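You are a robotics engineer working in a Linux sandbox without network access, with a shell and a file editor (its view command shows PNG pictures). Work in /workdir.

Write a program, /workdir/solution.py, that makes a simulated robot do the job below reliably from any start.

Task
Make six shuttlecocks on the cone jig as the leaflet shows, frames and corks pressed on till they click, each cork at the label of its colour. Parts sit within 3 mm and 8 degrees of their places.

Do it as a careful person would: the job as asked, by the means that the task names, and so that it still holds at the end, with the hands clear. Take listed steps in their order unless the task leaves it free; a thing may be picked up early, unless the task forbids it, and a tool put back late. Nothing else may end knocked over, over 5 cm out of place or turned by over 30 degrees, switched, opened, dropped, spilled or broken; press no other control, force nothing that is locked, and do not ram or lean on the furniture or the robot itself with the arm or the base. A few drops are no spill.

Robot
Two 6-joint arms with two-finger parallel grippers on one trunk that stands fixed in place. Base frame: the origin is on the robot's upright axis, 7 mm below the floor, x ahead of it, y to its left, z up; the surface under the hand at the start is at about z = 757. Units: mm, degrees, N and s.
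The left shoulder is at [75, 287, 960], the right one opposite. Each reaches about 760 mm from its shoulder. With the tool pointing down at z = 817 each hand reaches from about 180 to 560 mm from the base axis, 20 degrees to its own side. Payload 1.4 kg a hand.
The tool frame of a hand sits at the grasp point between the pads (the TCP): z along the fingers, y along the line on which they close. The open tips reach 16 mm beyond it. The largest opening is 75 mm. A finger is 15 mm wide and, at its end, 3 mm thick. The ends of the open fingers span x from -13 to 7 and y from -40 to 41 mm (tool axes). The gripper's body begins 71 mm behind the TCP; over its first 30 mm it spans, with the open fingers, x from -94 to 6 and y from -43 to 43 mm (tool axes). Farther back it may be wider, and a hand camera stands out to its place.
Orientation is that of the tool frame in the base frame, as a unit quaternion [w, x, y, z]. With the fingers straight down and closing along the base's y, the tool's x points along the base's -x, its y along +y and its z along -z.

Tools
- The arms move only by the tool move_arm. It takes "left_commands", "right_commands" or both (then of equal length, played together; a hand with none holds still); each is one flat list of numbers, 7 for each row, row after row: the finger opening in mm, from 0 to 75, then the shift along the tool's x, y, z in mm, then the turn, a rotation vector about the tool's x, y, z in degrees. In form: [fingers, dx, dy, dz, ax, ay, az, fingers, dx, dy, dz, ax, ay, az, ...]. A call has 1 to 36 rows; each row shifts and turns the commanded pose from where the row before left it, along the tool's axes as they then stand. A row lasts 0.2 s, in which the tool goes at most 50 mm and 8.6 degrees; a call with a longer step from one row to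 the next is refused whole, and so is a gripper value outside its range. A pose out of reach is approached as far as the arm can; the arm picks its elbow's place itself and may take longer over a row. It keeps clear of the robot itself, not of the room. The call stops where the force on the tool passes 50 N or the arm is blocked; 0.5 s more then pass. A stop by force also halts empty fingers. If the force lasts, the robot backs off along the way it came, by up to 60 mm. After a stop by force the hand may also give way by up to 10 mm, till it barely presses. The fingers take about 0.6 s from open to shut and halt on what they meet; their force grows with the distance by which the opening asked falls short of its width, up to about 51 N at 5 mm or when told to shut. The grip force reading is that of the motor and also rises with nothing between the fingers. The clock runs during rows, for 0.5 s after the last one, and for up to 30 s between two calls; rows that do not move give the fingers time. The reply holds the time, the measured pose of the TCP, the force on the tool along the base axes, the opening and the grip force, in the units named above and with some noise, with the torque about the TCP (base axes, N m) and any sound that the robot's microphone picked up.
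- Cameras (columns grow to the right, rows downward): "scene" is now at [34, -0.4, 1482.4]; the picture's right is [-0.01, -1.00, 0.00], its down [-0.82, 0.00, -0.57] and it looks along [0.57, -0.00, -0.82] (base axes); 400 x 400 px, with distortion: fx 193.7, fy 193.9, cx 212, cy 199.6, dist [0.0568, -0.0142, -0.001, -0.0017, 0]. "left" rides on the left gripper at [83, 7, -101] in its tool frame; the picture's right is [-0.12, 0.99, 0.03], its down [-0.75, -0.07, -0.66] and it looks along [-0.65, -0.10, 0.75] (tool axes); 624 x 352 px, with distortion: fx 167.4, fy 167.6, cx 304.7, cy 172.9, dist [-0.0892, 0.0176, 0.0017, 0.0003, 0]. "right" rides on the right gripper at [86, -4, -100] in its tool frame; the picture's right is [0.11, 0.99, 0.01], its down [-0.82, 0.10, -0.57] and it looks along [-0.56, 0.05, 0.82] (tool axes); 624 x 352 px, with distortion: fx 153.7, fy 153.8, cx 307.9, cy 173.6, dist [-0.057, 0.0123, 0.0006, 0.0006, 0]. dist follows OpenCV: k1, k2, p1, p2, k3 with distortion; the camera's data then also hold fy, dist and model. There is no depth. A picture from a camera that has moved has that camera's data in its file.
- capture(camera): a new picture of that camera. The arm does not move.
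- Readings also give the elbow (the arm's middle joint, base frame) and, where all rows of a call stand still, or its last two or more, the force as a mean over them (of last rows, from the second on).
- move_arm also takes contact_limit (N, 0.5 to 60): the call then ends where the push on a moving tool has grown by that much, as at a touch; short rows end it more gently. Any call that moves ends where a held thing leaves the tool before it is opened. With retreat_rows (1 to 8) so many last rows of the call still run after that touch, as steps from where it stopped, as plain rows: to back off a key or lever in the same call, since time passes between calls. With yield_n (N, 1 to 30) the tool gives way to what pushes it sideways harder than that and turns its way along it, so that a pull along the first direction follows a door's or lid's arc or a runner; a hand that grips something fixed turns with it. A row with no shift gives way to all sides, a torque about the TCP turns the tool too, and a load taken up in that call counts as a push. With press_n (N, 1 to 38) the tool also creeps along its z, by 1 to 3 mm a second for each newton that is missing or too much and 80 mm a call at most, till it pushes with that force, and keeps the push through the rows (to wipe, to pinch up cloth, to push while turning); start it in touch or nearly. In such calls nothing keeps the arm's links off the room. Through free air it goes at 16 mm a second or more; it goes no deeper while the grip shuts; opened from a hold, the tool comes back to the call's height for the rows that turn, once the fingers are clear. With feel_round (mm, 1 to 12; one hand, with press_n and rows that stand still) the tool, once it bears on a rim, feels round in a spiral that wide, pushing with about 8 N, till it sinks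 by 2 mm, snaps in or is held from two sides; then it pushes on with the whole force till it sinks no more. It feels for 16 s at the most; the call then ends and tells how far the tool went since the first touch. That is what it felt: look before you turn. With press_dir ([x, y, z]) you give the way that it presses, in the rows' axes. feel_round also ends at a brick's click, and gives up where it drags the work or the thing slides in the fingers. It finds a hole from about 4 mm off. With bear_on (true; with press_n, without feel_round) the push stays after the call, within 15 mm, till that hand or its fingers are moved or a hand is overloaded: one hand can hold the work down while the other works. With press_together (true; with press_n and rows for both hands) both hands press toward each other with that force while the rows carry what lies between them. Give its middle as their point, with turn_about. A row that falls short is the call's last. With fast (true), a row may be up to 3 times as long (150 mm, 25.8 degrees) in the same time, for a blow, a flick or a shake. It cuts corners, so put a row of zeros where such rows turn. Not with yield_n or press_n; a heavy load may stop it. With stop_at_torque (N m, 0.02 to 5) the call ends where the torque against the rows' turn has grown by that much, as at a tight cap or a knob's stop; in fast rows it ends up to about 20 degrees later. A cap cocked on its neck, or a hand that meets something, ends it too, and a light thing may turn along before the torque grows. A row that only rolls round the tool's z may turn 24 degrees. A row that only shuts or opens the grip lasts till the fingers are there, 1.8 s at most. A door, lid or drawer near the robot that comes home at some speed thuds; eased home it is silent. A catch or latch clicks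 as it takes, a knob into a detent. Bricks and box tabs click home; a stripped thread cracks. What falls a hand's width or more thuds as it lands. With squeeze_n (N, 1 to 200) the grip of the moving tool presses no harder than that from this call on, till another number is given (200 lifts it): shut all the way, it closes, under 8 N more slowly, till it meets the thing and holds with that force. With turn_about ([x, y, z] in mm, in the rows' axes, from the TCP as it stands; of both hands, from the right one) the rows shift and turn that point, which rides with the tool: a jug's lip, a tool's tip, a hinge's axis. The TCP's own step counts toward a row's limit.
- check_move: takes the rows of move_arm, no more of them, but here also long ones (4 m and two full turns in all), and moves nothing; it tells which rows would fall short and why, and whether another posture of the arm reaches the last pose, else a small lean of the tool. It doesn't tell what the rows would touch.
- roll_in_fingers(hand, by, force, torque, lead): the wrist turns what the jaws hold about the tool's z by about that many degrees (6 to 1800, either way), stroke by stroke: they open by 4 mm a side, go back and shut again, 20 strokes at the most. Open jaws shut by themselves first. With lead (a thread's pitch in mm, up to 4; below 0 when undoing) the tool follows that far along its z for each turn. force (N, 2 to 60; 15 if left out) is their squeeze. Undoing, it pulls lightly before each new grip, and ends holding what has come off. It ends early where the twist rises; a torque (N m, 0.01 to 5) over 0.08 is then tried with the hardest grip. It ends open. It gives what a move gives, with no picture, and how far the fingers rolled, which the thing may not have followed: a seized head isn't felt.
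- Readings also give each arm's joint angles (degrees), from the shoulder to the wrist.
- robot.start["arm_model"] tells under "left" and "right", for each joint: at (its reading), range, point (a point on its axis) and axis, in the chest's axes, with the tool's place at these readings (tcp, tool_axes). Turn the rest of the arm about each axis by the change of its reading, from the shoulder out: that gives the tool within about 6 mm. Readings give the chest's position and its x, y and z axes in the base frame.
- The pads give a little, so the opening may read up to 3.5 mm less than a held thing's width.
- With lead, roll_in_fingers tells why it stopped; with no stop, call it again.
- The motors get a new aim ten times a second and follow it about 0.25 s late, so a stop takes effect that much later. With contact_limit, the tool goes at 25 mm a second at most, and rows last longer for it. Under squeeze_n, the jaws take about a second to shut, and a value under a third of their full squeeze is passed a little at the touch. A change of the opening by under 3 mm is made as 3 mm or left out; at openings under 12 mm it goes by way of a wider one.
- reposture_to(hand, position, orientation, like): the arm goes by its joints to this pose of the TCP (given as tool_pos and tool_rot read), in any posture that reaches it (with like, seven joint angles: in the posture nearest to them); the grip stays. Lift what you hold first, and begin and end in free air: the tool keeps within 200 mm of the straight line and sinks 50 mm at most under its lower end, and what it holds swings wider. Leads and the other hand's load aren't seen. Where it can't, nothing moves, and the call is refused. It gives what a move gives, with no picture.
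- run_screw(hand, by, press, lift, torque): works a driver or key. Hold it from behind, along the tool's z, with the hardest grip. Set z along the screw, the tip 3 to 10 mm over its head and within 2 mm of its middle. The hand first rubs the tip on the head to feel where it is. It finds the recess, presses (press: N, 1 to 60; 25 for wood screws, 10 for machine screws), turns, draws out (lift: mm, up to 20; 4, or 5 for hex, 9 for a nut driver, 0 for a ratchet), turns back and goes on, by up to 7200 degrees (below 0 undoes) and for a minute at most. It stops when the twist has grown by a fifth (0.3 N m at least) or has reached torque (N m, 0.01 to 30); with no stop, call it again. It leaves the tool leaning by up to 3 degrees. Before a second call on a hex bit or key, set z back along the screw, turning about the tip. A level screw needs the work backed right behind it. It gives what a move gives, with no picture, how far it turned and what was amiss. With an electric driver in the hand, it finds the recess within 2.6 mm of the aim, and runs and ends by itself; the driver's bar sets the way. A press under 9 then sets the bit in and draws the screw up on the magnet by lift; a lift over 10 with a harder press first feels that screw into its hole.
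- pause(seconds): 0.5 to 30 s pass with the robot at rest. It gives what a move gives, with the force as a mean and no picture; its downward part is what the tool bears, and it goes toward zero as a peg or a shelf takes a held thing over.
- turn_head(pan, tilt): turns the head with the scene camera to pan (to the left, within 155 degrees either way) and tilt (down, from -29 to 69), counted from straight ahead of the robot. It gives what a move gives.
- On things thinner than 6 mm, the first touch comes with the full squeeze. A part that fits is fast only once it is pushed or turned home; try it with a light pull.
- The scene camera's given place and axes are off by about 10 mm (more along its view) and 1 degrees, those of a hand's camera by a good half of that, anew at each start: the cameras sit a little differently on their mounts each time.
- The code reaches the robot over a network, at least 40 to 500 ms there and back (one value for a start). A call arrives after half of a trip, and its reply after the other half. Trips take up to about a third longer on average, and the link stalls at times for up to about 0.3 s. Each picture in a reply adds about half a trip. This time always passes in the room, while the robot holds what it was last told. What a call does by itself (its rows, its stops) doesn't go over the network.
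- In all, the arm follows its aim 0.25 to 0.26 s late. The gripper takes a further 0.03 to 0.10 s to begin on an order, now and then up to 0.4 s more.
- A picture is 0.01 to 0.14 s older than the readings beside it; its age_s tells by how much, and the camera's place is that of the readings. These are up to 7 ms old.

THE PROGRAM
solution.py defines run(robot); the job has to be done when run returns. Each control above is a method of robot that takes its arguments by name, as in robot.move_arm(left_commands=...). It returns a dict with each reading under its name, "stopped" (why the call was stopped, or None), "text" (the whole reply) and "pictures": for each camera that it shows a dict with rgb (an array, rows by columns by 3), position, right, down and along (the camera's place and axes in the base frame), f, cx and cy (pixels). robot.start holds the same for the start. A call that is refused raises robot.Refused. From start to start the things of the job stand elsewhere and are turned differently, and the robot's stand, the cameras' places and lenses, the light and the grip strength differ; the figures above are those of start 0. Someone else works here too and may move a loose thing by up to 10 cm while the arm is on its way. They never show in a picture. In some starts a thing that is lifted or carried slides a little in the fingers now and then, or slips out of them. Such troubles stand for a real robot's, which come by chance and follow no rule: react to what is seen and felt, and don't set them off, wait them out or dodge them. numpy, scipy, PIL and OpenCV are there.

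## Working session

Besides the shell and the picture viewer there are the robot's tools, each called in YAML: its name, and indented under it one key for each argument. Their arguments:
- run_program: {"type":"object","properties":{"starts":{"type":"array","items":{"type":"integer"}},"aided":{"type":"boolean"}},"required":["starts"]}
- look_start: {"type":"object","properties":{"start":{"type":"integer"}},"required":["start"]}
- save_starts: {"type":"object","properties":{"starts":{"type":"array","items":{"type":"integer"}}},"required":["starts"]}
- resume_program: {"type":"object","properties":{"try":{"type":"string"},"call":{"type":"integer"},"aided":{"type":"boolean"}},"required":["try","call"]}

Start 0 reads:
t: 0.0
left_tool_pos: [260.5, 83.4, 990.2]
left_tool_rot: [0.002, 0.002, 1.0, -0.001]
left_contact_force: [0.7, -0.1, 0.1]
left_moment: [0.04, 0.0, 0.0]
left_opening: 75.0
left_grasp_force: 0.0
left_joint angles: [41.6, 11.8, 0.0, 89.2, 78.8, 90.1, 41.4]
left_elbow: [115.2, 251.0, 1217.8]
right_tool_pos: [239.4, -476.2, 1034.1]
right_tool_rot: [-0.003, 0.003, 1.0, -0.006]
right_contact_force: [-0.2, 0.7, 0.1]
right_moment: [-0.01, -0.01, 0.0]
right_opening: 75.0
right_grasp_force: 0.1
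right_joint angles: [-37.8, 3.6, 0.0, 88.5, 87.6, 90.8, -37.6]
right_elbow: [89.0, -323.1, 1222.9]
chest position: [0.1, 0.2, 960.0]
chest axes: [[1.0, -0.0002, 0.0], [0.0002, 1.0, 0.0], [0.0, 0.0, 1.0]]
head pan, tilt: [-0.3, 55.6]
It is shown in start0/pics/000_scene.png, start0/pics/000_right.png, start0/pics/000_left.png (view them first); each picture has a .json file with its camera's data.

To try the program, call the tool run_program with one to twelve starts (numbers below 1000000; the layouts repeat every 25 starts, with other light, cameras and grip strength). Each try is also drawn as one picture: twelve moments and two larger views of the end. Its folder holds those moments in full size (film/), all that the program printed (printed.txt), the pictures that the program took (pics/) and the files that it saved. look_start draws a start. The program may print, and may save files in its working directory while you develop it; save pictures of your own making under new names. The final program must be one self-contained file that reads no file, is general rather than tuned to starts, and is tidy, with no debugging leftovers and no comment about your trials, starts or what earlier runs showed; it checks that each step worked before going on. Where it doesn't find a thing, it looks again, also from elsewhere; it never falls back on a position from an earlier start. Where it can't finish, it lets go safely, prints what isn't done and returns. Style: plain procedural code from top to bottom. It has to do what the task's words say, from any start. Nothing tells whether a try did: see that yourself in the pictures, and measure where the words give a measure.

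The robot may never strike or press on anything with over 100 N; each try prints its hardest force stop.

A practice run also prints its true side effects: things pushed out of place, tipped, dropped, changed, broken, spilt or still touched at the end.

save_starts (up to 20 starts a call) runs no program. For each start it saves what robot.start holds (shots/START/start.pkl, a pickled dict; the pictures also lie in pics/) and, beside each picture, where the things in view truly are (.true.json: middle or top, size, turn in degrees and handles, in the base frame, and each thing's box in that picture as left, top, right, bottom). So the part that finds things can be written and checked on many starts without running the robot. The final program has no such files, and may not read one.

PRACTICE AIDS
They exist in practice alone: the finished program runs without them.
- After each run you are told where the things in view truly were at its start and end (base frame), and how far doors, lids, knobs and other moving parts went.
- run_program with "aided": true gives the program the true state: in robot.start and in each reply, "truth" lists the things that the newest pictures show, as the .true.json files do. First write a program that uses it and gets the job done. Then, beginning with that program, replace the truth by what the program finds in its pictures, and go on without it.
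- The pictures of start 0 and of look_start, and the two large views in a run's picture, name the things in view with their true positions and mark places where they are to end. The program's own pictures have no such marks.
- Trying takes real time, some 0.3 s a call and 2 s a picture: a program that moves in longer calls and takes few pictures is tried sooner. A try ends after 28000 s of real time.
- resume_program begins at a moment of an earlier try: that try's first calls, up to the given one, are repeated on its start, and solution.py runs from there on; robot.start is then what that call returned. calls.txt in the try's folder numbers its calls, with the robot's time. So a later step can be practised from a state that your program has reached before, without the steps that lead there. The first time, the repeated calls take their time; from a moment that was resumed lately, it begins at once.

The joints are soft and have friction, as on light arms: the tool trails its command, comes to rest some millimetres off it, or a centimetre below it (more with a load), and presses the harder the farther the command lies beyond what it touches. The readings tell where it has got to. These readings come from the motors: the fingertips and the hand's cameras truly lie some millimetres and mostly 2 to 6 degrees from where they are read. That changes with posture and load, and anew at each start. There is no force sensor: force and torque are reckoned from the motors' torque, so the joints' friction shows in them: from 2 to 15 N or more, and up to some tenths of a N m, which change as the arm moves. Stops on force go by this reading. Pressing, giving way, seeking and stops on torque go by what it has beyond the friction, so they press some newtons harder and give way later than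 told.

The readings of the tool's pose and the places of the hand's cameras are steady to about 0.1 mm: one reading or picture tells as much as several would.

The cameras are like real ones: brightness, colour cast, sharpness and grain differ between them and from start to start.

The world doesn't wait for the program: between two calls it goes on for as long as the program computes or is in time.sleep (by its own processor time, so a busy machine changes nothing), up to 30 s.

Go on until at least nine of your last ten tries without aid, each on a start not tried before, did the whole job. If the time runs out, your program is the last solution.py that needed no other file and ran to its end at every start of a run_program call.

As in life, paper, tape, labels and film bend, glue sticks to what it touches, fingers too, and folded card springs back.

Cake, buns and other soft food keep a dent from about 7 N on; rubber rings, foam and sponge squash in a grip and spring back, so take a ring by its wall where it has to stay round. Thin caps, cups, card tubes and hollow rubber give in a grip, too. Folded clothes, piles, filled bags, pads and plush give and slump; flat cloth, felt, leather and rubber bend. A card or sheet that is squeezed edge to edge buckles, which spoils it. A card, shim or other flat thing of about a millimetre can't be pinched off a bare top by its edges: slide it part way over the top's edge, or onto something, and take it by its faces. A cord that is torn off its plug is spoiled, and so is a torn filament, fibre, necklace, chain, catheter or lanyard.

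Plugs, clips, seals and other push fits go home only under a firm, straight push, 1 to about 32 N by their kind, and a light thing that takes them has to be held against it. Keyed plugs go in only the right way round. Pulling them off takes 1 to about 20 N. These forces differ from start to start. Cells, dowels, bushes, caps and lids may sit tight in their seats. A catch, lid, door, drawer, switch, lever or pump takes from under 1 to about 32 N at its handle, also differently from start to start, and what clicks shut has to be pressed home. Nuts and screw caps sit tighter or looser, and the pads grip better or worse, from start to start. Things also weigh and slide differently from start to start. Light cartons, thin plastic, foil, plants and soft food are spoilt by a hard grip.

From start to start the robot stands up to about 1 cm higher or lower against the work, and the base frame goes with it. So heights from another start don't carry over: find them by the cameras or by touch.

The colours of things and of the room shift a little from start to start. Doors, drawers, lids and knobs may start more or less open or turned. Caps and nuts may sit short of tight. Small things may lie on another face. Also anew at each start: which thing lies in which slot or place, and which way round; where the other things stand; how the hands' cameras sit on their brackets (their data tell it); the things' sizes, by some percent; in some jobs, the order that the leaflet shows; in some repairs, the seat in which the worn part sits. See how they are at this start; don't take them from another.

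```bash
cd /workdir; ls -laR . | head -50; cat start0/pics/*.json; nproc; free -g; python3 -c "import cv2, scipy, numpy, sys; print(cv2.__version__, scipy.__version__, numpy.__version__, sys.version)"
```

```text
.:
total 16
drwxr-xr-x  4 agent agent 4096 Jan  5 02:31 .
drwxr-xr-x 22 root  root  4096 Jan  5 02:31 ..
drwxr-xr-x  2 agent agent 4096 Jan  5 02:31 pics
drwxr-xr-x  3 agent agent 4096 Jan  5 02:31 start0

./pics:
total 8
drwxr-xr-x 2 agent agent 4096 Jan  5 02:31 .
drwxr-xr-x 4 agent agent 4096 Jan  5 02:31 ..

./start0:
total 12
drwxr-xr-x 3 agent agent 4096 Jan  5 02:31 .
drwxr-xr-x 4 agent agent 4096 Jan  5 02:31 ..
drwxr-xr-x 2 agent agent 4096 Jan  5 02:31 pics

./start0/pics:
total 792
drwxr-xr-x 2 agent agent   4096 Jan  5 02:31 .
drwxr-xr-x 3 agent agent   4096 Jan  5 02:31 ..
-rw-r--r-- 1 agent agent    274 Jan  1  1970 000_left.json
-rw-r--r-- 1 agent agent 282819 Jan  1  1970 000_left.png
-rw-r--r-- 1 agent agent    273 Jan  1  1970 000_right.json
-rw-r--r-- 1 agent agent 298023 Jan  1  1970 000_right.png
-rw-r--r-- 1 agent agent    269 Jan  1  1970 000_scene.json
-rw-r--r-- 1 agent agent 201064 Jan  1  1970 000_scene.png
{"position": [175.7, 90.7, 1090.0], "right": [0.1185, 0.9923, -0.0357], "down": [0.7493, -0.0657, 0.6589], "along": [0.6515, -0.1048, -0.7514], "f": 167.4, "cx": 304.7, "cy": 172.9, "fy": 167.6, "dist": [-0.0892, 0.0176, 0.0017, 0.0003, 0], "model": "radial", "age_s": 0.04}{"position": [155.3, -478.0, 1134.3], "right": [-0.1085, 0.9938, -0.0237], "down": [0.8212, 0.103, 0.5613], "along": [0.5602, 0.0414, -0.8273], "f": 153.7, "cx": 307.9, "cy": 173.6, "fy": 153.8, "dist": [-0.057, 0.0123, 0.0006, 0.0006, 0], "model": "radial", "age_s": 0.03}{"position": [34.0, -0.4, 1482.4], "right": [-0.0054, -1.0, 0.0], "down": [-0.8249, 0.0044,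 -0.5652], "along": [0.5652, -0.003, -0.825], "f": 193.7, "cx": 212.0, "cy": 199.6, "fy": 193.9, "dist": [0.0568, -0.0142, -0.001, -0.0017, 0], "model": "radial", "age_s": 0.025}2
               total        used        free      shared  buff/cache   available
Mem:               3           0           3           0           0           3
Swap:              0           0           0
4.12.0 1.16.1 2.3.5 3.13.15 (main, Aug  5 2026, 12:25:43) [GCC 15.3.0]
```

View /workdir/start0/pics/000_scene.png

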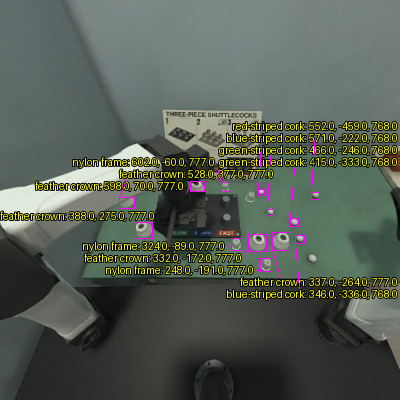

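View /workdir/start0/pics/000_right.png

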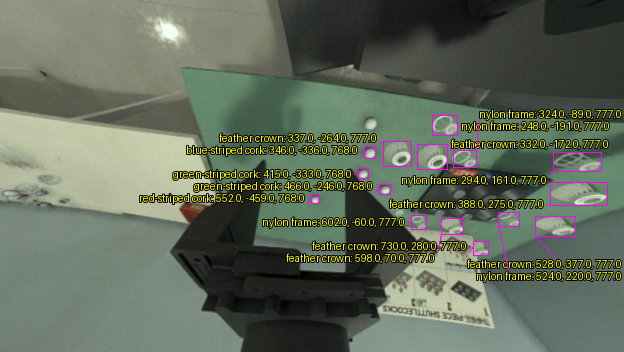

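View /workdir/start0/pics/000_left.png

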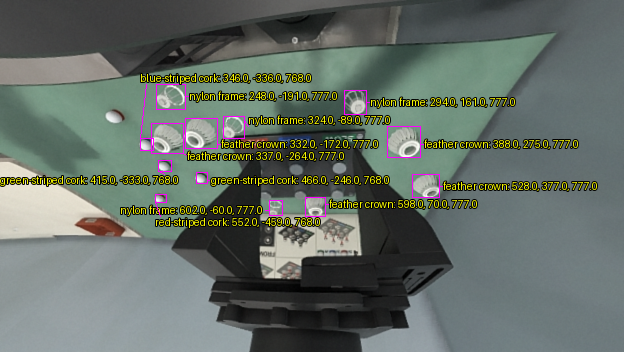

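save_starts:
  starts: [0,1,2,3,4,5,6,7,8,9,10,11]

```text
shots/0: start.pkl, pics/000_scene.true.json, pics/000_right.true.json, pics/000_left.true.json
shots/1: start.pkl, pics/000_scene.true.json, pics/000_right.true.json, pics/000_left.true.json
shots/2: start.pkl, pics/000_scene.true.json, pics/000_right.true.json, pics/000_left.true.json
shots/3: start.pkl, pics/000_scene.true.json, pics/000_right.true.json, pics/000_left.true.json
shots/4: start.pkl, pics/000_scene.true.json, pics/000_right.true.json, pics/000_left.true.json
shots/5: start.pkl, pics/000_scene.true.json, pics/000_right.true.json, pics/000_left.true.json
shots/6: start.pkl, pics/000_scene.true.json, pics/000_right.true.json, pics/000_left.true.json
shots/7: start.pkl, pics/000_scene.true.json, pics/000_right.true.json, pics/000_left.true.json
shots/8: start.pkl, pics/000_scene.true.json, pics/000_right.true.json, pics/000_left.true.json
shots/9: start.pkl, pics/000_scene.true.json, pics/000_right.true.json, pics/000_left.true.json
shots/10: start.pkl, pics/000_scene.true.json, pics/000_right.true.json, pics/000_left.true.json
shots/11: start.pkl, pics/000_scene.true.json, pics/000_right.true.json, pics/000_left.true.json
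```

look_start:
  start: 1

```text
t: 0.0
left_tool_pos: [319.4, 229.8, 992.4]
left_tool_rot: [-0.003, 0.0, 1.0, -0.003]
left_contact_force: [0.7, -0.5, -0.2]
left_moment: [-0.01, 0.0, 0.0]
left_opening: 75.0
left_grasp_force: 0.1
left_joint angles: [12.9, 8.8, 0.0, 92.3, 79.2, 89.6, 12.8]
left_elbow: [118.9, 287.1, 1220.9]
right_tool_pos: [291.4, -415.1, 990.0]
right_tool_rot: [-0.003, 0.002, 1.0, -0.01]
right_contact_force: [0.5, 0.4, -0.2]
right_moment: [-0.01, 0.03, 0.02]
right_opening: 75.0
right_grasp_force: 0.0
right_joint angles: [-22.0, 5.7, 0.0, 96.4, 77.8, 91.2, -21.8]
right_elbow: [103.0, -317.1, 1223.0]
chest position: [-0.0, 0.1, 960.1]
chest axes: [[1.0, 0.0002, 0.0], [-0.0002, 1.0, 0.0], [0.0, 0.0, 1.0]]
head pan, tilt: [-3.5, 63.4]
pictures: runs/002_start1/pics/000_scene.png, runs/002_start1/pics/000_right.png, runs/002_start1/pics/000_left.png
```

```bash
cd /workdir; cat shots/0/pics/000_scene.true.json; echo; python3 -c "
import pickle
d=pickle.load(open('shots/0/start.pkl','rb'))
for k,v in d.items():
    if k=='pictures':
        for c,p in v.items(): print(c,{a:(b if a!='rgb' else b.shape) for a,b in p.items()})
    else: print(k,':',v)
"; ls shots/0/pics
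```

```text
{"time_s": 0.0, "things": [{"name": "feather crown", "centre": [332.0, -172.0, 777.0], "size": [63.0, 63.0, 40.0], "yaw": 72.0, "tilt": 0, "foot_top_z": [757.0, 796.0], "box": [248, 234, 266, 251]}, {"name": "feather crown", "centre": [730.0, 280.0, 777.0], "size": [63.0, 63.0, 40.0], "yaw": 27.0, "tilt": 0, "foot_top_z": [757.0, 796.0]}, {"name": "feather crown", "centre": [388.0, 275.0, 777.0], "size": [63.0, 63.0, 40.0], "yaw": 166.0, "tilt": 0, "foot_top_z": [757.0, 796.0], "box": [135, 222, 152, 238]}, {"name": "feather crown", "centre": [337.0, -264.0, 777.0], "size": [63.0, 63.0, 40.0], "yaw": -21.0, "tilt": 0, "foot_top_z": [757.0, 796.0], "box": [272, 232, 289, 250]}, {"name": "feather crown", "centre": [598.0, 70.0, 777.0], "size": [63.0, 63.0, 40.0], "yaw": 123.0, "tilt": 0, "foot_top_z": [757.0, 796.0], "box": [190, 181, 204, 191]}, {"name": "feather crown", "centre": [528.0, 377.0, 777.0], "size": [63.0, 63.0, 40.0], "yaw": 80.0, "tilt": 0, "foot_top_z": [757.0, 796.0], "box": [119, 197, 134, 208]}, {"name": "nylon frame", "centre": [524.0, 220.0, 777.0], "size": [39.0, 39.0, 40.0], "yaw": 136.0, "tilt": 0, "foot_top_z": [757.0, 797.0]}, {"name": "green-striped cork", "centre": [415.0, -333.0, 768.0], "size": [26.0, 26.0, 23.0], "yaw": -113.0, "tilt": 0, "foot_top_z": [757.0, 780.0], "box": [290, 218, 298, 226]}, {"name": "nylon frame", "centre": [248.0, -191.0, 777.0], "size": [39.0, 39.0, 40.0], "yaw": 53.0, "tilt": 0, "foot_top_z": [757.0, 797.0], "box": [260, 258, 271, 271]}, {"name": "green-striped cork", "centre": [466.0, -246.0, 768.0], "size": [26.0, 26.0, 23.0], "yaw": -54.0, "tilt": 0, "foot_top_z": [757.0, 780.0], "box": [267, 209, 273, 215]}, {"name": "nylon frame", "centre": [324.0, -89.0, 777.0], "size": [39.0, 39.0, 40.0], "yaw":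 7.0, "tilt": 0, "foot_top_z": [757.0, 797.0], "box": [231, 238, 241, 250]}, {"name": "blue-striped cork", "centre": [346.0, -336.0, 768.0], "size": [26.0, 26.0, 23.0], "yaw": 29.0, "tilt": 0, "foot_top_z": [757.0, 780.0], "box": [295, 235, 304, 243]}, {"name": "nylon frame", "centre": [294.0, 161.0, 777.0], "size": [39.0, 39.0, 40.0], "yaw": 49.0, "tilt": 0, "foot_top_z": [757.0, 797.0]}, {"name": "blue-striped cork", "centre": [571.0, -222.0, 768.0], "size": [26.0, 26.0, 23.0], "yaw": 80.0, "tilt": 0, "foot_top_z": [757.0, 780.0], "box": [258, 189, 264, 195]}, {"name": "nylon frame", "centre": [602.0, -60.0, 777.0], "size": [39.0, 39.0, 40.0], "yaw": 76.0, "tilt": 0, "foot_top_z": [757.0, 797.0], "box": [221, 182, 229, 191]}, {"name": "red-striped cork", "centre": [552.0, -459.0, 768.0], "size": [26.0, 26.0, 23.0], "yaw": 119.0, "tilt": 0, "foot_top_z": [757.0, 780.0], "box": [311, 192, 319, 199]}]}
stopped : None
text : t: 0.0
left_tool_pos: [260.5, 83.4, 990.2]
left_tool_rot: [0.002, 0.002, 1.0, -0.001]
left_contact_force: [0.7, -0.1, 0.1]
left_moment: [0.04, 0.0, 0.0]
left_opening: 75.0
left_grasp_force: 0.0
left_joint angles: [41.6, 11.8, 0.0, 89.2, 78.8, 90.1, 41.4]
left_elbow: [115.2, 251.0, 1217.8]
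right_tool_pos: [239.4, -476.2, 1034.1]
right_tool_rot: [-0.003, 0.003, 1.0, -0.006]
right_contact_force: [-0.2, 0.7, 0.1]
right_moment: [-0.01, -0.01, 0.0]
right_opening: 75.0
right_grasp_force: 0.1
right_joint angles: [-37.8, 3.6, 0.0, 88.5, 87.6, 90.8, -37.6]
right_elbow: [89.0, -323.1, 1222.9]
chest position: [0.1, 0.2, 960.0]
chest axes: [[1.0, -0.0002, 0.0], [0.0002, 1.0, 0.0], [0.0, 0.0, 1.0]]
head pan, tilt: [-0.3, 55.6]
t : 0.0
left_tool_pos : [260.5, 83.4, 990.2]
left_tool_rot : [0.002, 0.002, 1.0, -0.001]
left_contact_force : [0.7, -0.1, 0.1]
left_moment : [0.04, 0.0, 0.0]
left_opening : 75.0
left_grasp_force : 0.0
left_joint angles : [41.6, 11.8, 0.0, 89.2, 78.8, 90.1, 41.4]
left_elbow : [115.2, 251.0, 1217.8]
right_tool_pos : [239.4, -476.2, 1034.1]
right_tool_rot : [-0.003, 0.003, 1.0, -0.006]
right_contact_force : [-0.2, 0.7, 0.1]
right_moment : [-0.01, -0.01, 0.0]
right_opening : 75.0
right_grasp_force : 0.1
right_joint angles : [-37.8, 3.6, 0.0, 88.5, 87.6, 90.8, -37.6]
right_elbow : [89.0, -323.1, 1222.9]
chest position : [0.1, 0.2, 960.0]
chest axes : [[1.0, -0.0002, 0.0], [0.0002, 1.0, 0.0], [0.0, 0.0, 1.0]]
head pan, tilt : [-0.3, 55.6]
scene {'position': array([ 3.4000e+01, -4.0000e-01,  1.4824e+03]), 'right': array([-0.0054, -1.    ,  0.    ]), 'down': array([-0.8249,  0.0044, -0.5652]), 'along': array([ 0.5652, -0.003 , -0.825 ]), 'f': 193.7, 'cx': 212.0, 'cy': 199.6, 'fy': 193.9, 'dist': array([ 0.0568, -0.0142, -0.001 , -0.0017,  0.    ]), 'model': 'radial', 'age_s': 0.025, 'rgb': (400, 400, 3)}
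right {'position': array([ 155.3, -478. , 1134.3]), 'right': array([-0.1085,  0.9938, -0.0237]), 'down': array([0.8212, 0.103 , 0.5613]), 'along': array([ 0.5602,  0.0414, -0.8273]), 'f': 153.7, 'cx': 307.9, 'cy': 173.6, 'fy': 153.8, 'dist': array([-0.057 ,  0.0123,  0.0006,  0.0006,  0.    ]), 'model': 'radial', 'age_s': 0.03, 'rgb': (352, 624, 3)}
left {'position': array([ 175.7,   90.7, 1090. ]), 'right': array([ 0.1185,  0.9923, -0.0357]), 'down': array([ 0.7493, -0.0657,  0.6589]), 'along': array([ 0.6515, -0.1048, -0.7514]), 'f': 167.4, 'cx': 304.7, 'cy': 172.9, 'fy': 167.6, 'dist': array([-0.0892,  0.0176,  0.0017,  0.0003,  0.    ]), 'model': 'radial', 'age_s': 0.04, 'rgb': (352, 624, 3)}
arm_model : {'left': {'at': [41.64, 11.79, 0.0, 89.16, 78.84, 90.11, 41.45], 'range': [[-148.0, 173.0], [-88.0, 118.0], [0.0, 0.0], [2.0, 175.0], [-88.0, 88.0], [2.0, 178.0], [-118.0, 118.0]], 'point': [[60.0, 300.0, -40.9], [74.9, 286.7, 0.0], [74.9, 286.7, 0.0], [115.2, 250.8, 258.4], [303.5, 83.4, 270.8], [333.3, 57.0, 197.0], [303.9, 83.2, 161.5]], 'axis': [[0.0, 0.0, -1.0], [0.6645, 0.7473, 0.0], [0.0, 0.0, 0.0], [0.6645, 0.7473, 0.0], [0.6645, 0.7473, 0.0], [0.7473, -0.6645, 0.0037], [-0.0041, 0.001, 1.0]], 'slides': [False, False, False, False, False, False, False], 'tcp': [260.4, 83.3, 30.3], 'tool_axes': [[-1.0, 0.0034, -0.0041], [0.0034, 1.0, -0.001], [0.0041, -0.001, -1.0]]}, 'right': {'at': [-37.83, 3.64, 0.0, 88.51, 87.61, 90.76, -37.58], 'range': [[-148.0, 173.0], [-88.0, 118.0], [0.0, 0.0], [2.0, 175.0], [-88.0, 88.0], [2.0, 178.0], [-118.0, 118.0]], 'point': [[60.0, -300.0, -40.9], [75.8, -312.2, 0.0], [75.8, -312.2, 0.0], [89.1, -322.5, 263.5], [284.2, -474.1, 314.2], [315.7, -498.5, 240.4], [284.3, -474.7, 204.9]], 'axis': [[0.0, 0.0, 1.0], [0.6133, 0.7899, 0.0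], [0.0, 0.0, 0.0], [0.6133, 0.7899, 0.0], [0.6133, 0.7899, 0.0], [-0.7899, 0.6133, -0.0041], [-0.005, -0.013, -0.9999]], 'slides': [False, False, False, False, False, False, False], 'tcp': [239.6, -476.2, 74.1], 'tool_axes': [[-1.0, 0.0044, 0.0049], [0.0043, 0.9999, -0.0131], [-0.005, -0.013, -0.9999]]}}
000_left.json
000_left.png
000_left.true.json
000_right.json
000_right.png
000_right.true.json
000_scene.json
000_scene.png
000_scene.true.json
```

```bash
cd /workdir; mkdir -p v; python3 -c "
import cv2,numpy as np
ims=[cv2.resize(cv2.imread(f'shots/{i}/pics/000_scene.png')[60:320],None,fx=2,fy=2,interpolation=cv2.INTER_CUBIC) for i in range(6)]
cv2.imwrite('v/a.png',np.vstack([np.hstack(ims[i:i+2]) for i in (0,2,4)]))
"
```

```text
(no output)
```

View /workdir/v/a.png

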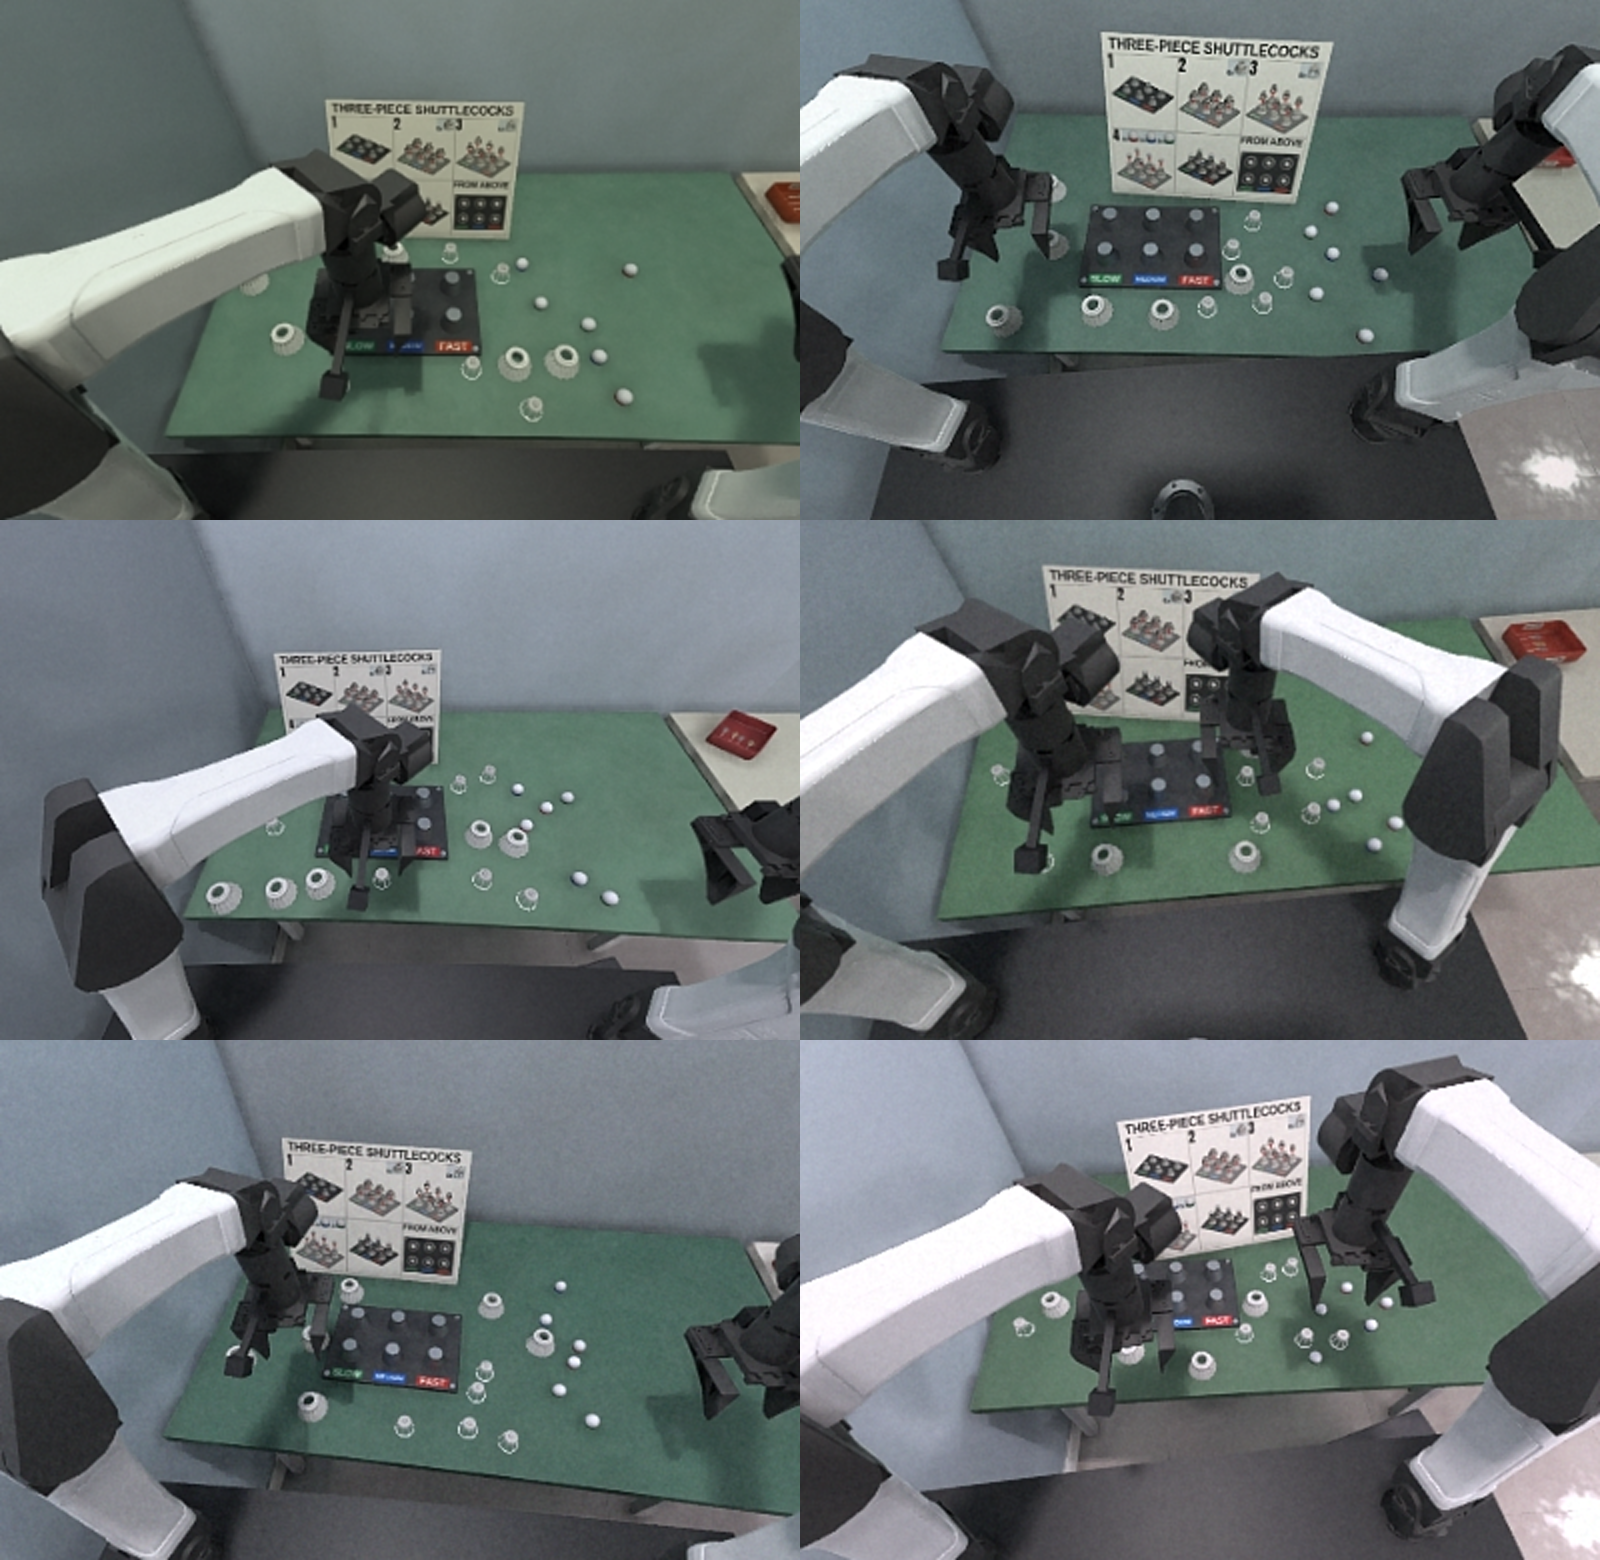

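save_starts:
  starts: [12,13,14,15,16,17,18,19,20,21,22,23,24]

```text
shots/12: start.pkl, pics/000_scene.true.json, pics/000_right.true.json, pics/000_left.true.json
shots/13: start.pkl, pics/000_scene.true.json, pics/000_right.true.json, pics/000_left.true.json
shots/14: start.pkl, pics/000_scene.true.json, pics/000_right.true.json, pics/000_left.true.json
shots/15: start.pkl, pics/000_scene.true.json, pics/000_right.true.json, pics/000_left.true.json
shots/16: start.pkl, pics/000_scene.true.json, pics/000_right.true.json, pics/000_left.true.json
shots/17: start.pkl, pics/000_scene.true.json, pics/000_right.true.json, pics/000_left.true.json
shots/18: start.pkl, pics/000_scene.true.json, pics/000_right.true.json, pics/000_left.true.json
shots/19: start.pkl, pics/000_scene.true.json, pics/000_right.true.json, pics/000_left.true.json
shots/20: start.pkl, pics/000_scene.true.json, pics/000_right.true.json, pics/000_left.true.json
shots/21: start.pkl, pics/000_scene.true.json, pics/000_right.true.json, pics/000_left.true.json
shots/22: start.pkl, pics/000_scene.true.json, pics/000_right.true.json, pics/000_left.true.json
shots/23: start.pkl, pics/000_scene.true.json, pics/000_right.true.json, pics/000_left.true.json
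shots/24: start.pkl, pics/000_scene.true.json, pics/000_right.true.json, pics/000_left.true.json
```

```bash
cd /workdir; cat > tools_list.py <<'E'
import json,glob,sys
for s in range(25):
    T={}
    for f in glob.glob(f'shots/{s}/pics/*.true.json'):
        for t in json.load(open(f))['things']:
            T[(t['name'],tuple(t['centre']))]=t
    print('--',s)
    names=sorted(set(k[0] for k in T))
    for n in names:
        L=[t for k,t in T.items() if k[0]==n]
        print('  ',n,L[0]['size'],L[0].get('foot_top_z'),[(int(t['centre'][0]),int(t['centre'][1]))+((t['tilt'],) if t.get('tilt') else ()) for t in L], [k for k in L[0] if k not in('name','centre','size','yaw','tilt','foot_top_z','box')])
E
python3 tools_list.py
```

```text
-- 0
   blue-striped cork [26.0, 26.0, 23.0] [757.0, 780.0] [(346, -336), (571, -222)] []
   feather crown [63.0, 63.0, 40.0] [757.0, 796.0] [(332, -172), (730, 280), (388, 275), (337, -264), (598, 70), (528, 377)] []
   green-striped cork [26.0, 26.0, 23.0] [757.0, 780.0] [(415, -333), (466, -246)] []
   nylon frame [39.0, 39.0, 40.0] [757.0, 797.0] [(524, 220), (248, -191), (324, -89), (294, 161), (602, -60)] []
   red-striped cork [26.0, 26.0, 23.0] [757.0, 780.0] [(552, -459)] []
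-- 1
   blue-striped cork [27.0, 27.0, 24.0] [758.0, 782.0] [(413, -369), (354, -456)] []
   feather crown [66.0, 66.0, 42.0] [758.0, 800.0] [(300, 345), (477, 264), (292, 19), (310, 159), (642, 282), (363, -150)] []
   green-striped cork [27.0, 27.0, 24.0] [758.0, 782.0] [(475, -333), (318, -309)] []
   nylon frame [41.0, 41.0, 42.0] [758.0, 800.0] [(302, -74), (304, -193), (360, -249), (594, 376), (438, -144)] []
   red-striped cork [27.0, 27.0, 24.0] [758.0, 782.0] [(540, -399)] []
-- 2
   blue-striped cork [27.0, 27.0, 24.0] [749.0, 773.0] [(358, -396), (609, -318)] []
   feather crown [67.0, 67.0, 42.0] [749.0, 791.0] [(445, -274), (311, 379), (341, 180), (468, -194), (321, 262), (615, 395)] []
   green-striped cork [27.0, 27.0, 24.0] [749.0, 773.0] [(581, -438), (315, -442)] []
   nylon frame [41.0, 41.0, 43.0] [749.0, 791.0] [(352, -186), (310, -273), (491, 314), (352, 40), (624, -164)] []
   red-striped cork [27.0, 27.0, 24.0] [749.0, 773.0] [(549, -377)] []
-- 3
   blue-striped cork [25.0, 25.0, 22.0] [753.0, 775.0] [(359, -320), (268, -373)] []
   feather crown [60.0, 60.0, 38.0] [753.0, 791.0] [(294, 140), (426, 286), (271, -124), (525, -184), (523, 257), (701, 335)] []
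   green-striped cork [25.0, 25.0, 22.0] [753.0, 775.0] [(622, -235), (375, -370)] []
   nylon frame [37.0, 37.0, 38.0] [753.0, 791.0] [(336, -167), (345, -271), (302, 259), (448, -307), (445, -156)] []
   red-striped cork [25.0, 25.0, 22.0] [753.0, 775.0] [(514, -438)] []
-- 4
   blue-striped cork [24.0, 24.0, 22.0] [750.0, 771.0] [(593, -252), (698, -297)] []
   feather crown [59.0, 59.0, 38.0] [750.0, 787.0] [(342, 232), (434, 405), (623, -128), (529, -233), (500, 261), (641, 205)] []
   green-striped cork [24.0, 24.0, 22.0] [750.0, 771.0] [(417, -258), (357, -312)] []
   nylon frame [37.0, 37.0, 38.0] [750.0, 788.0] [(322, -76), (303, -152), (398, -93), (448, -111), (316, 44)] []
   red-striped cork [24.0, 24.0, 22.0] [750.0, 771.0] [(528, -315)] []
-- 5
   blue-striped cork [24.0, 24.0, 21.0] [741.0, 763.0] [(426, -420), (672, -420)] []
   feather crown [59.0, 59.0, 37.0] [742.0, 779.0] [(367, -40), (417, 110), (592, 178), (508, -177), (550, 278), (760, 312)] []
   green-striped cork [24.0, 24.0, 21.0] [741.0, 763.0] [(478, -323), (360, -280)] []
   nylon frame [37.0, 37.0, 38.0] [742.0, 779.0] [(497, 337), (397, -342), (433, -141), (407, -268), (593, -227)] []
   red-striped cork [24.0, 24.0, 21.0] [741.0, 763.0] [(480, -474)] []
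-- 6
   blue-striped cork [25.0, 25.0, 22.0] [745.0, 767.0] [(422, -317), (634, -322)] []
   feather crown [62.0, 62.0, 39.0] [745.0, 784.0] [(344, -230), (331, 277), (408, 245), (442, 347), (516, 305), (471, -198)] []
   green-striped cork [25.0, 25.0, 22.0] [745.0, 767.0] [(498, -313), (335, -368)] []
   nylon frame [38.0, 38.0, 39.0] [745.0, 784.0] [(275, -27), (303, -133), (403, -144), (326, 103), (553, -151)] []
   red-striped cork [25.0, 25.0, 22.0] [745.0, 767.0] [(499, -491)] []
-- 7
   blue-striped cork [25.0, 25.0, 22.0] [747.0, 769.0] [(402, -319), (509, -279)] []
   feather crown [60.0, 60.0, 38.0] [747.0, 785.0] [(327, 18), (321, 347), (428, 268), (419, -197), (624, 238), (720, 374)] []
   green-striped cork [25.0, 25.0, 22.0] [747.0, 769.0] [(298, -349), (484, -401)] []
   nylon frame [38.0, 38.0, 39.0] [747.0, 785.0] [(361, -95), (311, -170), (466, -149), (537, 306), (558, -132)] []
   red-striped cork [25.0, 25.0, 22.0] [747.0, 769.0] [(352, -417)] []
-- 8
   blue-striped cork [27.0, 27.0, 24.0] [756.0, 781.0] [(380, -436), (290, -424)] []
   feather crown [67.0, 67.0, 42.0] [756.0, 799.0] [(444, -273), (405, 347), (328, 69), (540, 309), (647, 186), (409, 212)] []
   green-striped cork [27.0, 27.0, 24.0] [756.0, 781.0] [(283, -295), (321, -545)] []
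   nylon frame [42.0, 42.0, 43.0] [756.0, 799.0] [(303, -225), (368, -292), (332, -168), (334, -59), (613, -296)] []
   red-striped cork [27.0, 27.0, 24.0] [756.0, 781.0] [(418, -361)] []
-- 9
   blue-striped cork [24.0, 24.0, 22.0] [751.0, 772.0] [(578, -414), (326, -356)] []
   feather crown [59.0, 59.0, 38.0] [751.0, 788.0] [(290, -154), (353, 319), (556, 183), (467, 324), (450, -303), (669, 317)] []
   green-striped cork [24.0, 24.0, 22.0] [751.0, 772.0] [(574, -368), (516, -332)] []
   nylon frame [37.0, 37.0, 38.0] [751.0, 789.0] [(272, -34), (326, 228), (430, -159), (441, 242), (551, -187)] []
   red-striped cork [24.0, 24.0, 22.0] [751.0, 772.0] [(238, -350)] []
-- 10
   blue-striped cork [27.0, 27.0, 24.0] [748.0, 772.0] [(444, -410), (602, -393)] []
   feather crown [65.0, 65.0, 41.0] [748.0, 789.0] [(342, 79), (698, -304), (537, 240), (642, 210), (671, -177), (363, 214)] []
   green-striped cork [27.0, 27.0, 24.0] [748.0, 772.0] [(540, -363), (313, -384)] []
   nylon frame [41.0, 41.0, 42.0] [748.0, 790.0] [(306, -156), (370, -195), (467, -189), (493, -278), (323, -62)] []
   red-striped cork [27.0, 27.0, 24.0] [748.0, 772.0] [(384, -362)] []
-- 11
   blue-striped cork [25.0, 25.0, 22.0] [743.0, 765.0] [(389, -384), (518, -384)] []
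   feather crown [61.0, 61.0, 39.0] [743.0, 781.0] [(530, -193), (585, 270), (610, -181), (423, 412), (440, 335), (595, 390)] []
   green-striped cork [25.0, 25.0, 22.0] [743.0, 765.0] [(577, -297), (461, -279)] []
   nylon frame [38.0, 38.0, 39.0] [743.0, 782.0] [(341, -72), (382, -209), (586, -100), (448, -148), (352, 318)] []
   red-striped cork [25.0, 25.0, 22.0] [743.0, 765.0] [(664, -367)] []
-- 12
   blue-striped cork [25.0, 25.0, 22.0] [749.0, 771.0] [(419, -445), (269, -288)] []
   feather crown [61.0, 61.0, 38.0] [749.0, 788.0] [(414, 243), (294, 144), (305, 333), (658, 326), (538, 284), (654, -297)] []
   green-striped cork [25.0, 25.0, 22.0] [749.0, 771.0] [(272, -237), (420, -356)] []
   nylon frame [38.0, 38.0, 39.0] [749.0, 788.0] [(305, -67), (291, -186), (527, 367), (472, -254), (567, -73)] []
   red-striped cork [25.0, 25.0, 22.0] [749.0, 771.0] [(315, -454)] []
-- 13
   blue-striped cork [25.0, 25.0, 22.0] [740.0, 762.0] [(457, -278), (397, -281)] []
   feather crown [60.0, 60.0, 38.0] [740.0, 778.0] [(261, 22), (595, -160), (367, 308), (277, 414), (279, 307), (503, 391)] []
   green-striped cork [25.0, 25.0, 22.0] [740.0, 762.0] [(488, -223), (500, -142)] []
   nylon frame [37.0, 37.0, 38.0] [740.0, 779.0] [(284, -64), (315, -124), (463, -78), (376, -125), (540, -60)] []
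   red-striped cork [25.0, 25.0, 22.0] [740.0, 762.0] [(353, -213)] []
-- 14
   blue-striped cork [28.0, 28.0, 25.0] [760.0, 784.0] [(374, -293), (424, -264)] []
   feather crown [68.0, 68.0, 43.0] [759.0, 803.0] [(428, -192), (633, -244), (452, 275), (558, 386), (632, -120), (332, 122)] []
   green-striped cork [28.0, 28.0, 25.0] [760.0, 784.0] [(401, -354), (573, -336)] []
   nylon frame [42.0, 42.0, 44.0] [759.0, 803.0] [(363, -1), (333, -171), (512, -112), (273, 394), (634, 262)] []
   red-striped cork [28.0, 28.0, 25.0] [760.0, 784.0] [(694, -173)] []
-- 15
   blue-striped cork [27.0, 27.0, 24.0] [757.0, 781.0] [(464, -388), (515, -302)] []
   feather crown [65.0, 65.0, 41.0] [757.0, 799.0] [(330, 58), (527, -150), (537, 249), (456, 399), (622, 259), (390, -253)] []
   green-striped cork [27.0, 27.0, 24.0] [757.0, 781.0] [(353, -354), (488, -445)] []
   nylon frame [41.0, 41.0, 42.0] [757.0, 799.0] [(392, -171), (353, 324), (362, 189), (498, -244), (661, -124)] []
   red-striped cork [27.0, 27.0, 24.0] [757.0, 781.0] [(614, -266)] []
-- 16
   blue-striped cork [25.0, 25.0, 22.0] [745.0, 768.0] [(671, -347), (554, -466)] []
   feather crown [62.0, 62.0, 39.0] [745.0, 784.0] [(596, 364), (373, 318), (380, 12), (396, -279), (615, 262), (760, 268)] []
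   green-striped cork [25.0, 25.0, 22.0] [745.0, 768.0] [(439, -376), (326, -451)] []
   nylon frame [38.0, 38.0, 39.0] [745.0, 785.0] [(369, -117), (498, 226), (565, -170), (509, -181), (479, -264)] []
   red-striped cork [25.0, 25.0, 22.0] [745.0, 768.0] [(326, -277)] []
-- 17
   blue-striped cork [28.0, 28.0, 25.0] [758.0, 782.0] [(427, -295), (316, -157)] []
   feather crown [68.0, 68.0, 43.0] [758.0, 801.0] [(584, 373), (409, 388), (497, -238), (554, 250), (687, 306), (418, 255)] []
   green-striped cork [28.0, 28.0, 25.0] [758.0, 782.0] [(522, -353), (587, -361)] []
   nylon frame [43.0, 43.0, 44.0] [758.0, 801.0] [(362, -110), (390, 91), (494, -156), (417, -214), (643, -207)] []
   red-striped cork [28.0, 28.0, 25.0] [758.0, 782.0] [(481, -329)] []
-- 18
   blue-striped cork [28.0, 28.0, 25.0] [756.0, 781.0] [(475, -323), (332, -282)] []
   feather crown [68.0, 68.0, 43.0] [756.0, 799.0] [(592, -169), (495, 383), (367, -147), (563, 267), (687, 84), (697, 333)] []
   green-striped cork [28.0, 28.0, 25.0] [756.0, 781.0] [(663, -190), (424, -410)] []
   nylon frame [42.0, 42.0, 44.0] [756.0, 799.0] [(363, 229), (380, -239), (334, -10), (459, -120), (360, 76)] []
   red-striped cork [28.0, 28.0, 25.0] [756.0, 781.0] [(391, -311)] []
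-- 19
   blue-striped cork [27.0, 27.0, 24.0] [760.0, 784.0] [(491, -339), (728, -223)] []
   feather crown [67.0, 67.0, 42.0] [760.0, 802.0] [(347, 135), (286, 444), (447, 326), (335, 275), (564, 335), (646, 428)] []
   green-striped cork [27.0, 27.0, 24.0] [760.0, 784.0] [(754, -156), (578, -229)] []
   nylon frame [41.0, 41.0, 43.0] [760.0, 802.0] [(377, -87), (356, -148), (459, -83), (434, -179), (535, -80)] []
   red-striped cork [27.0, 27.0, 24.0] [760.0, 784.0] [(410, -249)] []
-- 20
   blue-striped cork [27.0, 27.0, 24.0] [743.0, 767.0] [(667, -300), (366, -427)] []
   feather crown [66.0, 66.0, 42.0] [743.0, 785.0] [(644, 323), (382, 142), (369, -172), (449, -202), (662, 216), (495, 245)] []
   green-striped cork [27.0, 27.0, 24.0] [743.0, 767.0] [(356, -318), (423, -267)] []
   nylon frame [41.0, 41.0, 42.0] [743.0, 785.0] [(376, -93), (399, 41), (501, -157), (476, 394), (581, -155)] []
   red-striped cork [27.0, 27.0, 24.0] [743.0, 767.0] [(519, -461)] []
-- 21
   blue-striped cork [28.0, 28.0, 24.0] [753.0, 777.0] [(443, -308), (499, -368)] []
   feather crown [67.0, 67.0, 43.0] [753.0, 796.0] [(387, 321), (273, 408), (253, 13), (568, 256), (560, -203), (412, -241)] []
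   green-striped cork [28.0, 28.0, 24.0] [753.0, 777.0] [(600, -283), (391, -327)] []
   nylon frame [42.0, 42.0, 43.0] [753.0, 796.0] [(309, -166), (333, -248), (369, -175), (515, 396), (481, -166)] []
   red-striped cork [28.0, 28.0, 24.0] [753.0, 777.0] [(274, -383)] []
-- 22
   blue-striped cork [27.0, 27.0, 24.0] [754.0, 778.0] [(404, -269), (562, -277)] []
   feather crown [65.0, 65.0, 41.0] [754.0, 795.0] [(352, 278), (358, -49), (344, -233), (514, 369), (342, 149), (405, -165)] []
   green-striped cork [27.0, 27.0, 24.0] [754.0, 778.0] [(494, -457), (430, -347)] []
   nylon frame [41.0, 41.0, 42.0] [754.0, 796.0] [(403, 380), (508, 223), (700, 265), (493, -154), (558, -178)] []
   red-striped cork [27.0, 27.0, 24.0] [754.0, 778.0] [(647, -325)] []
-- 23
   blue-striped cork [26.0, 26.0, 23.0] [744.0, 767.0] [(656, -266), (541, -287)] []
   feather crown [64.0, 64.0, 40.0] [744.0, 784.0] [(724, -52), (287, 431), (560, -196), (510, -82), (496, 318), (500, 424)] []
   green-striped cork [26.0, 26.0, 23.0] [744.0, 767.0] [(693, -326), (476, -206)] []
   nylon frame [40.0, 40.0, 41.0] [744.0, 785.0] [(435, -97), (348, -124), (289, 314), (357, 140), (573, -123)] []
   red-striped cork [26.0, 26.0, 23.0] [744.0, 767.0] [(720, -196)] []
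-- 24
   blue-striped cork [26.0, 26.0, 23.0] [753.0, 776.0] [(450, -269), (383, -259)] []
   feather crown [63.0, 63.0, 40.0] [753.0, 793.0] [(359, -142), (468, 278), (259, 128), (355, 321), (252, 360), (672, 328)] []
   green-striped cork [26.0, 26.0, 23.0] [753.0, 776.0] [(254, -236), (380, -401)] []
   nylon frame [39.0, 39.0, 40.0] [753.0, 794.0] [(282, -80), (329, -263), (274, 246), (427, -144), (560, -104)] []
   red-striped cork [26.0, 26.0, 23.0] [753.0, 776.0] [(281, -426)] []
```

View /workdir/runs/002_start1/pics/000_scene.png

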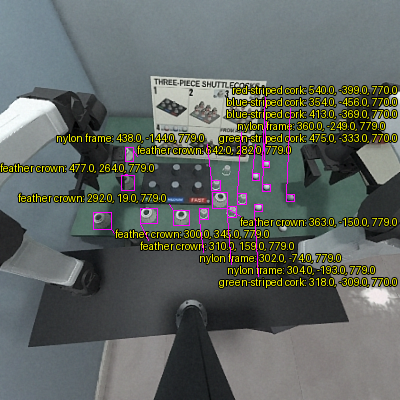

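```bash
cd /workdir; cat > geo.py <<'E'
import numpy as np, cv2, pickle
def K(p): return np.array([[p['f'],0,p['cx']],[0,p.get('fy',p['f']),p['cy']],[0,0,1.]])
def Rc(p): return np.array([p['right'],p['down'],p['along']],float).T
def rays(p,uv):
    uv=np.asarray(uv,float).reshape(-1,1,2)
    n=cv2.undistortPointsIter(uv,K(p),np.array(p['dist'],float),None,None,(3,50,1e-9)).reshape(-1,2)
    d=np.c_[n,np.ones(len(n))]@Rc(p).T
    return d/np.linalg.norm(d,axis=1)[:,None]
def onz(p,uv,z):
    d=rays(p,uv); o=np.array(p['position'])
    return o+d*((z-o[2])/d[:,2])[:,None]
def proj(p,X):
    X=np.asarray(X,float).reshape(-1,3)
    c=(X-np.array(p['position']))@Rc(p)
    return cv2.projectPoints(c,np.zeros(3),np.zeros(3),K(p),np.array(p['dist'],float))[0].reshape(-1,2)
def start(s): return pickle.load(open(f'/workdir/shots/{s}/start.pkl','rb'))
E
python3 -c "
from geo import *
p=start(1)['pictures']['scene']
f=lambda x,y:((x-800)/2,y/2+60)
print(onz(p,[f(1113,195),f(1297,204),f(1090,205),f(1220,205),f(1222,290),f(1078,287)],758).round())
print(onz(p,[f(1109,213),f(1153,214),f(1196,215),f(1105,248),f(1150,249),f(1196,250)],800).round())
print(onz(p,[f(1253,215),f(1332,207),f(1310,231),f(1365,335)],780).round())
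"
python3 -c "
import cv2,numpy as np
im=cv2.imread('shots/1/pics/000_scene.png')[70:235,120:300]
cv2.imwrite('v/a.png',cv2.resize(im,None,fx=6,fy=6,interpolation=cv2.INTER_CUBIC))
"
```

```text
[[ 622.  134.  758.]
 [ 564. -322.  758.]
 [ 594.  190.  758.]
 [ 574. -132.  758.]
 [ 343. -112.  758.]
 [ 370.  204.  758.]]
[[535. 134. 800.]
 [526.  32. 800.]
 [517. -67. 800.]
 [441. 140. 800.]
 [432.  41. 800.]
 [423. -59. 800.]]
[[ 523. -203.  780.]
 [ 533. -393.  780.]
 [ 469. -326.  780.]
 [ 219. -379.  780.]]
```

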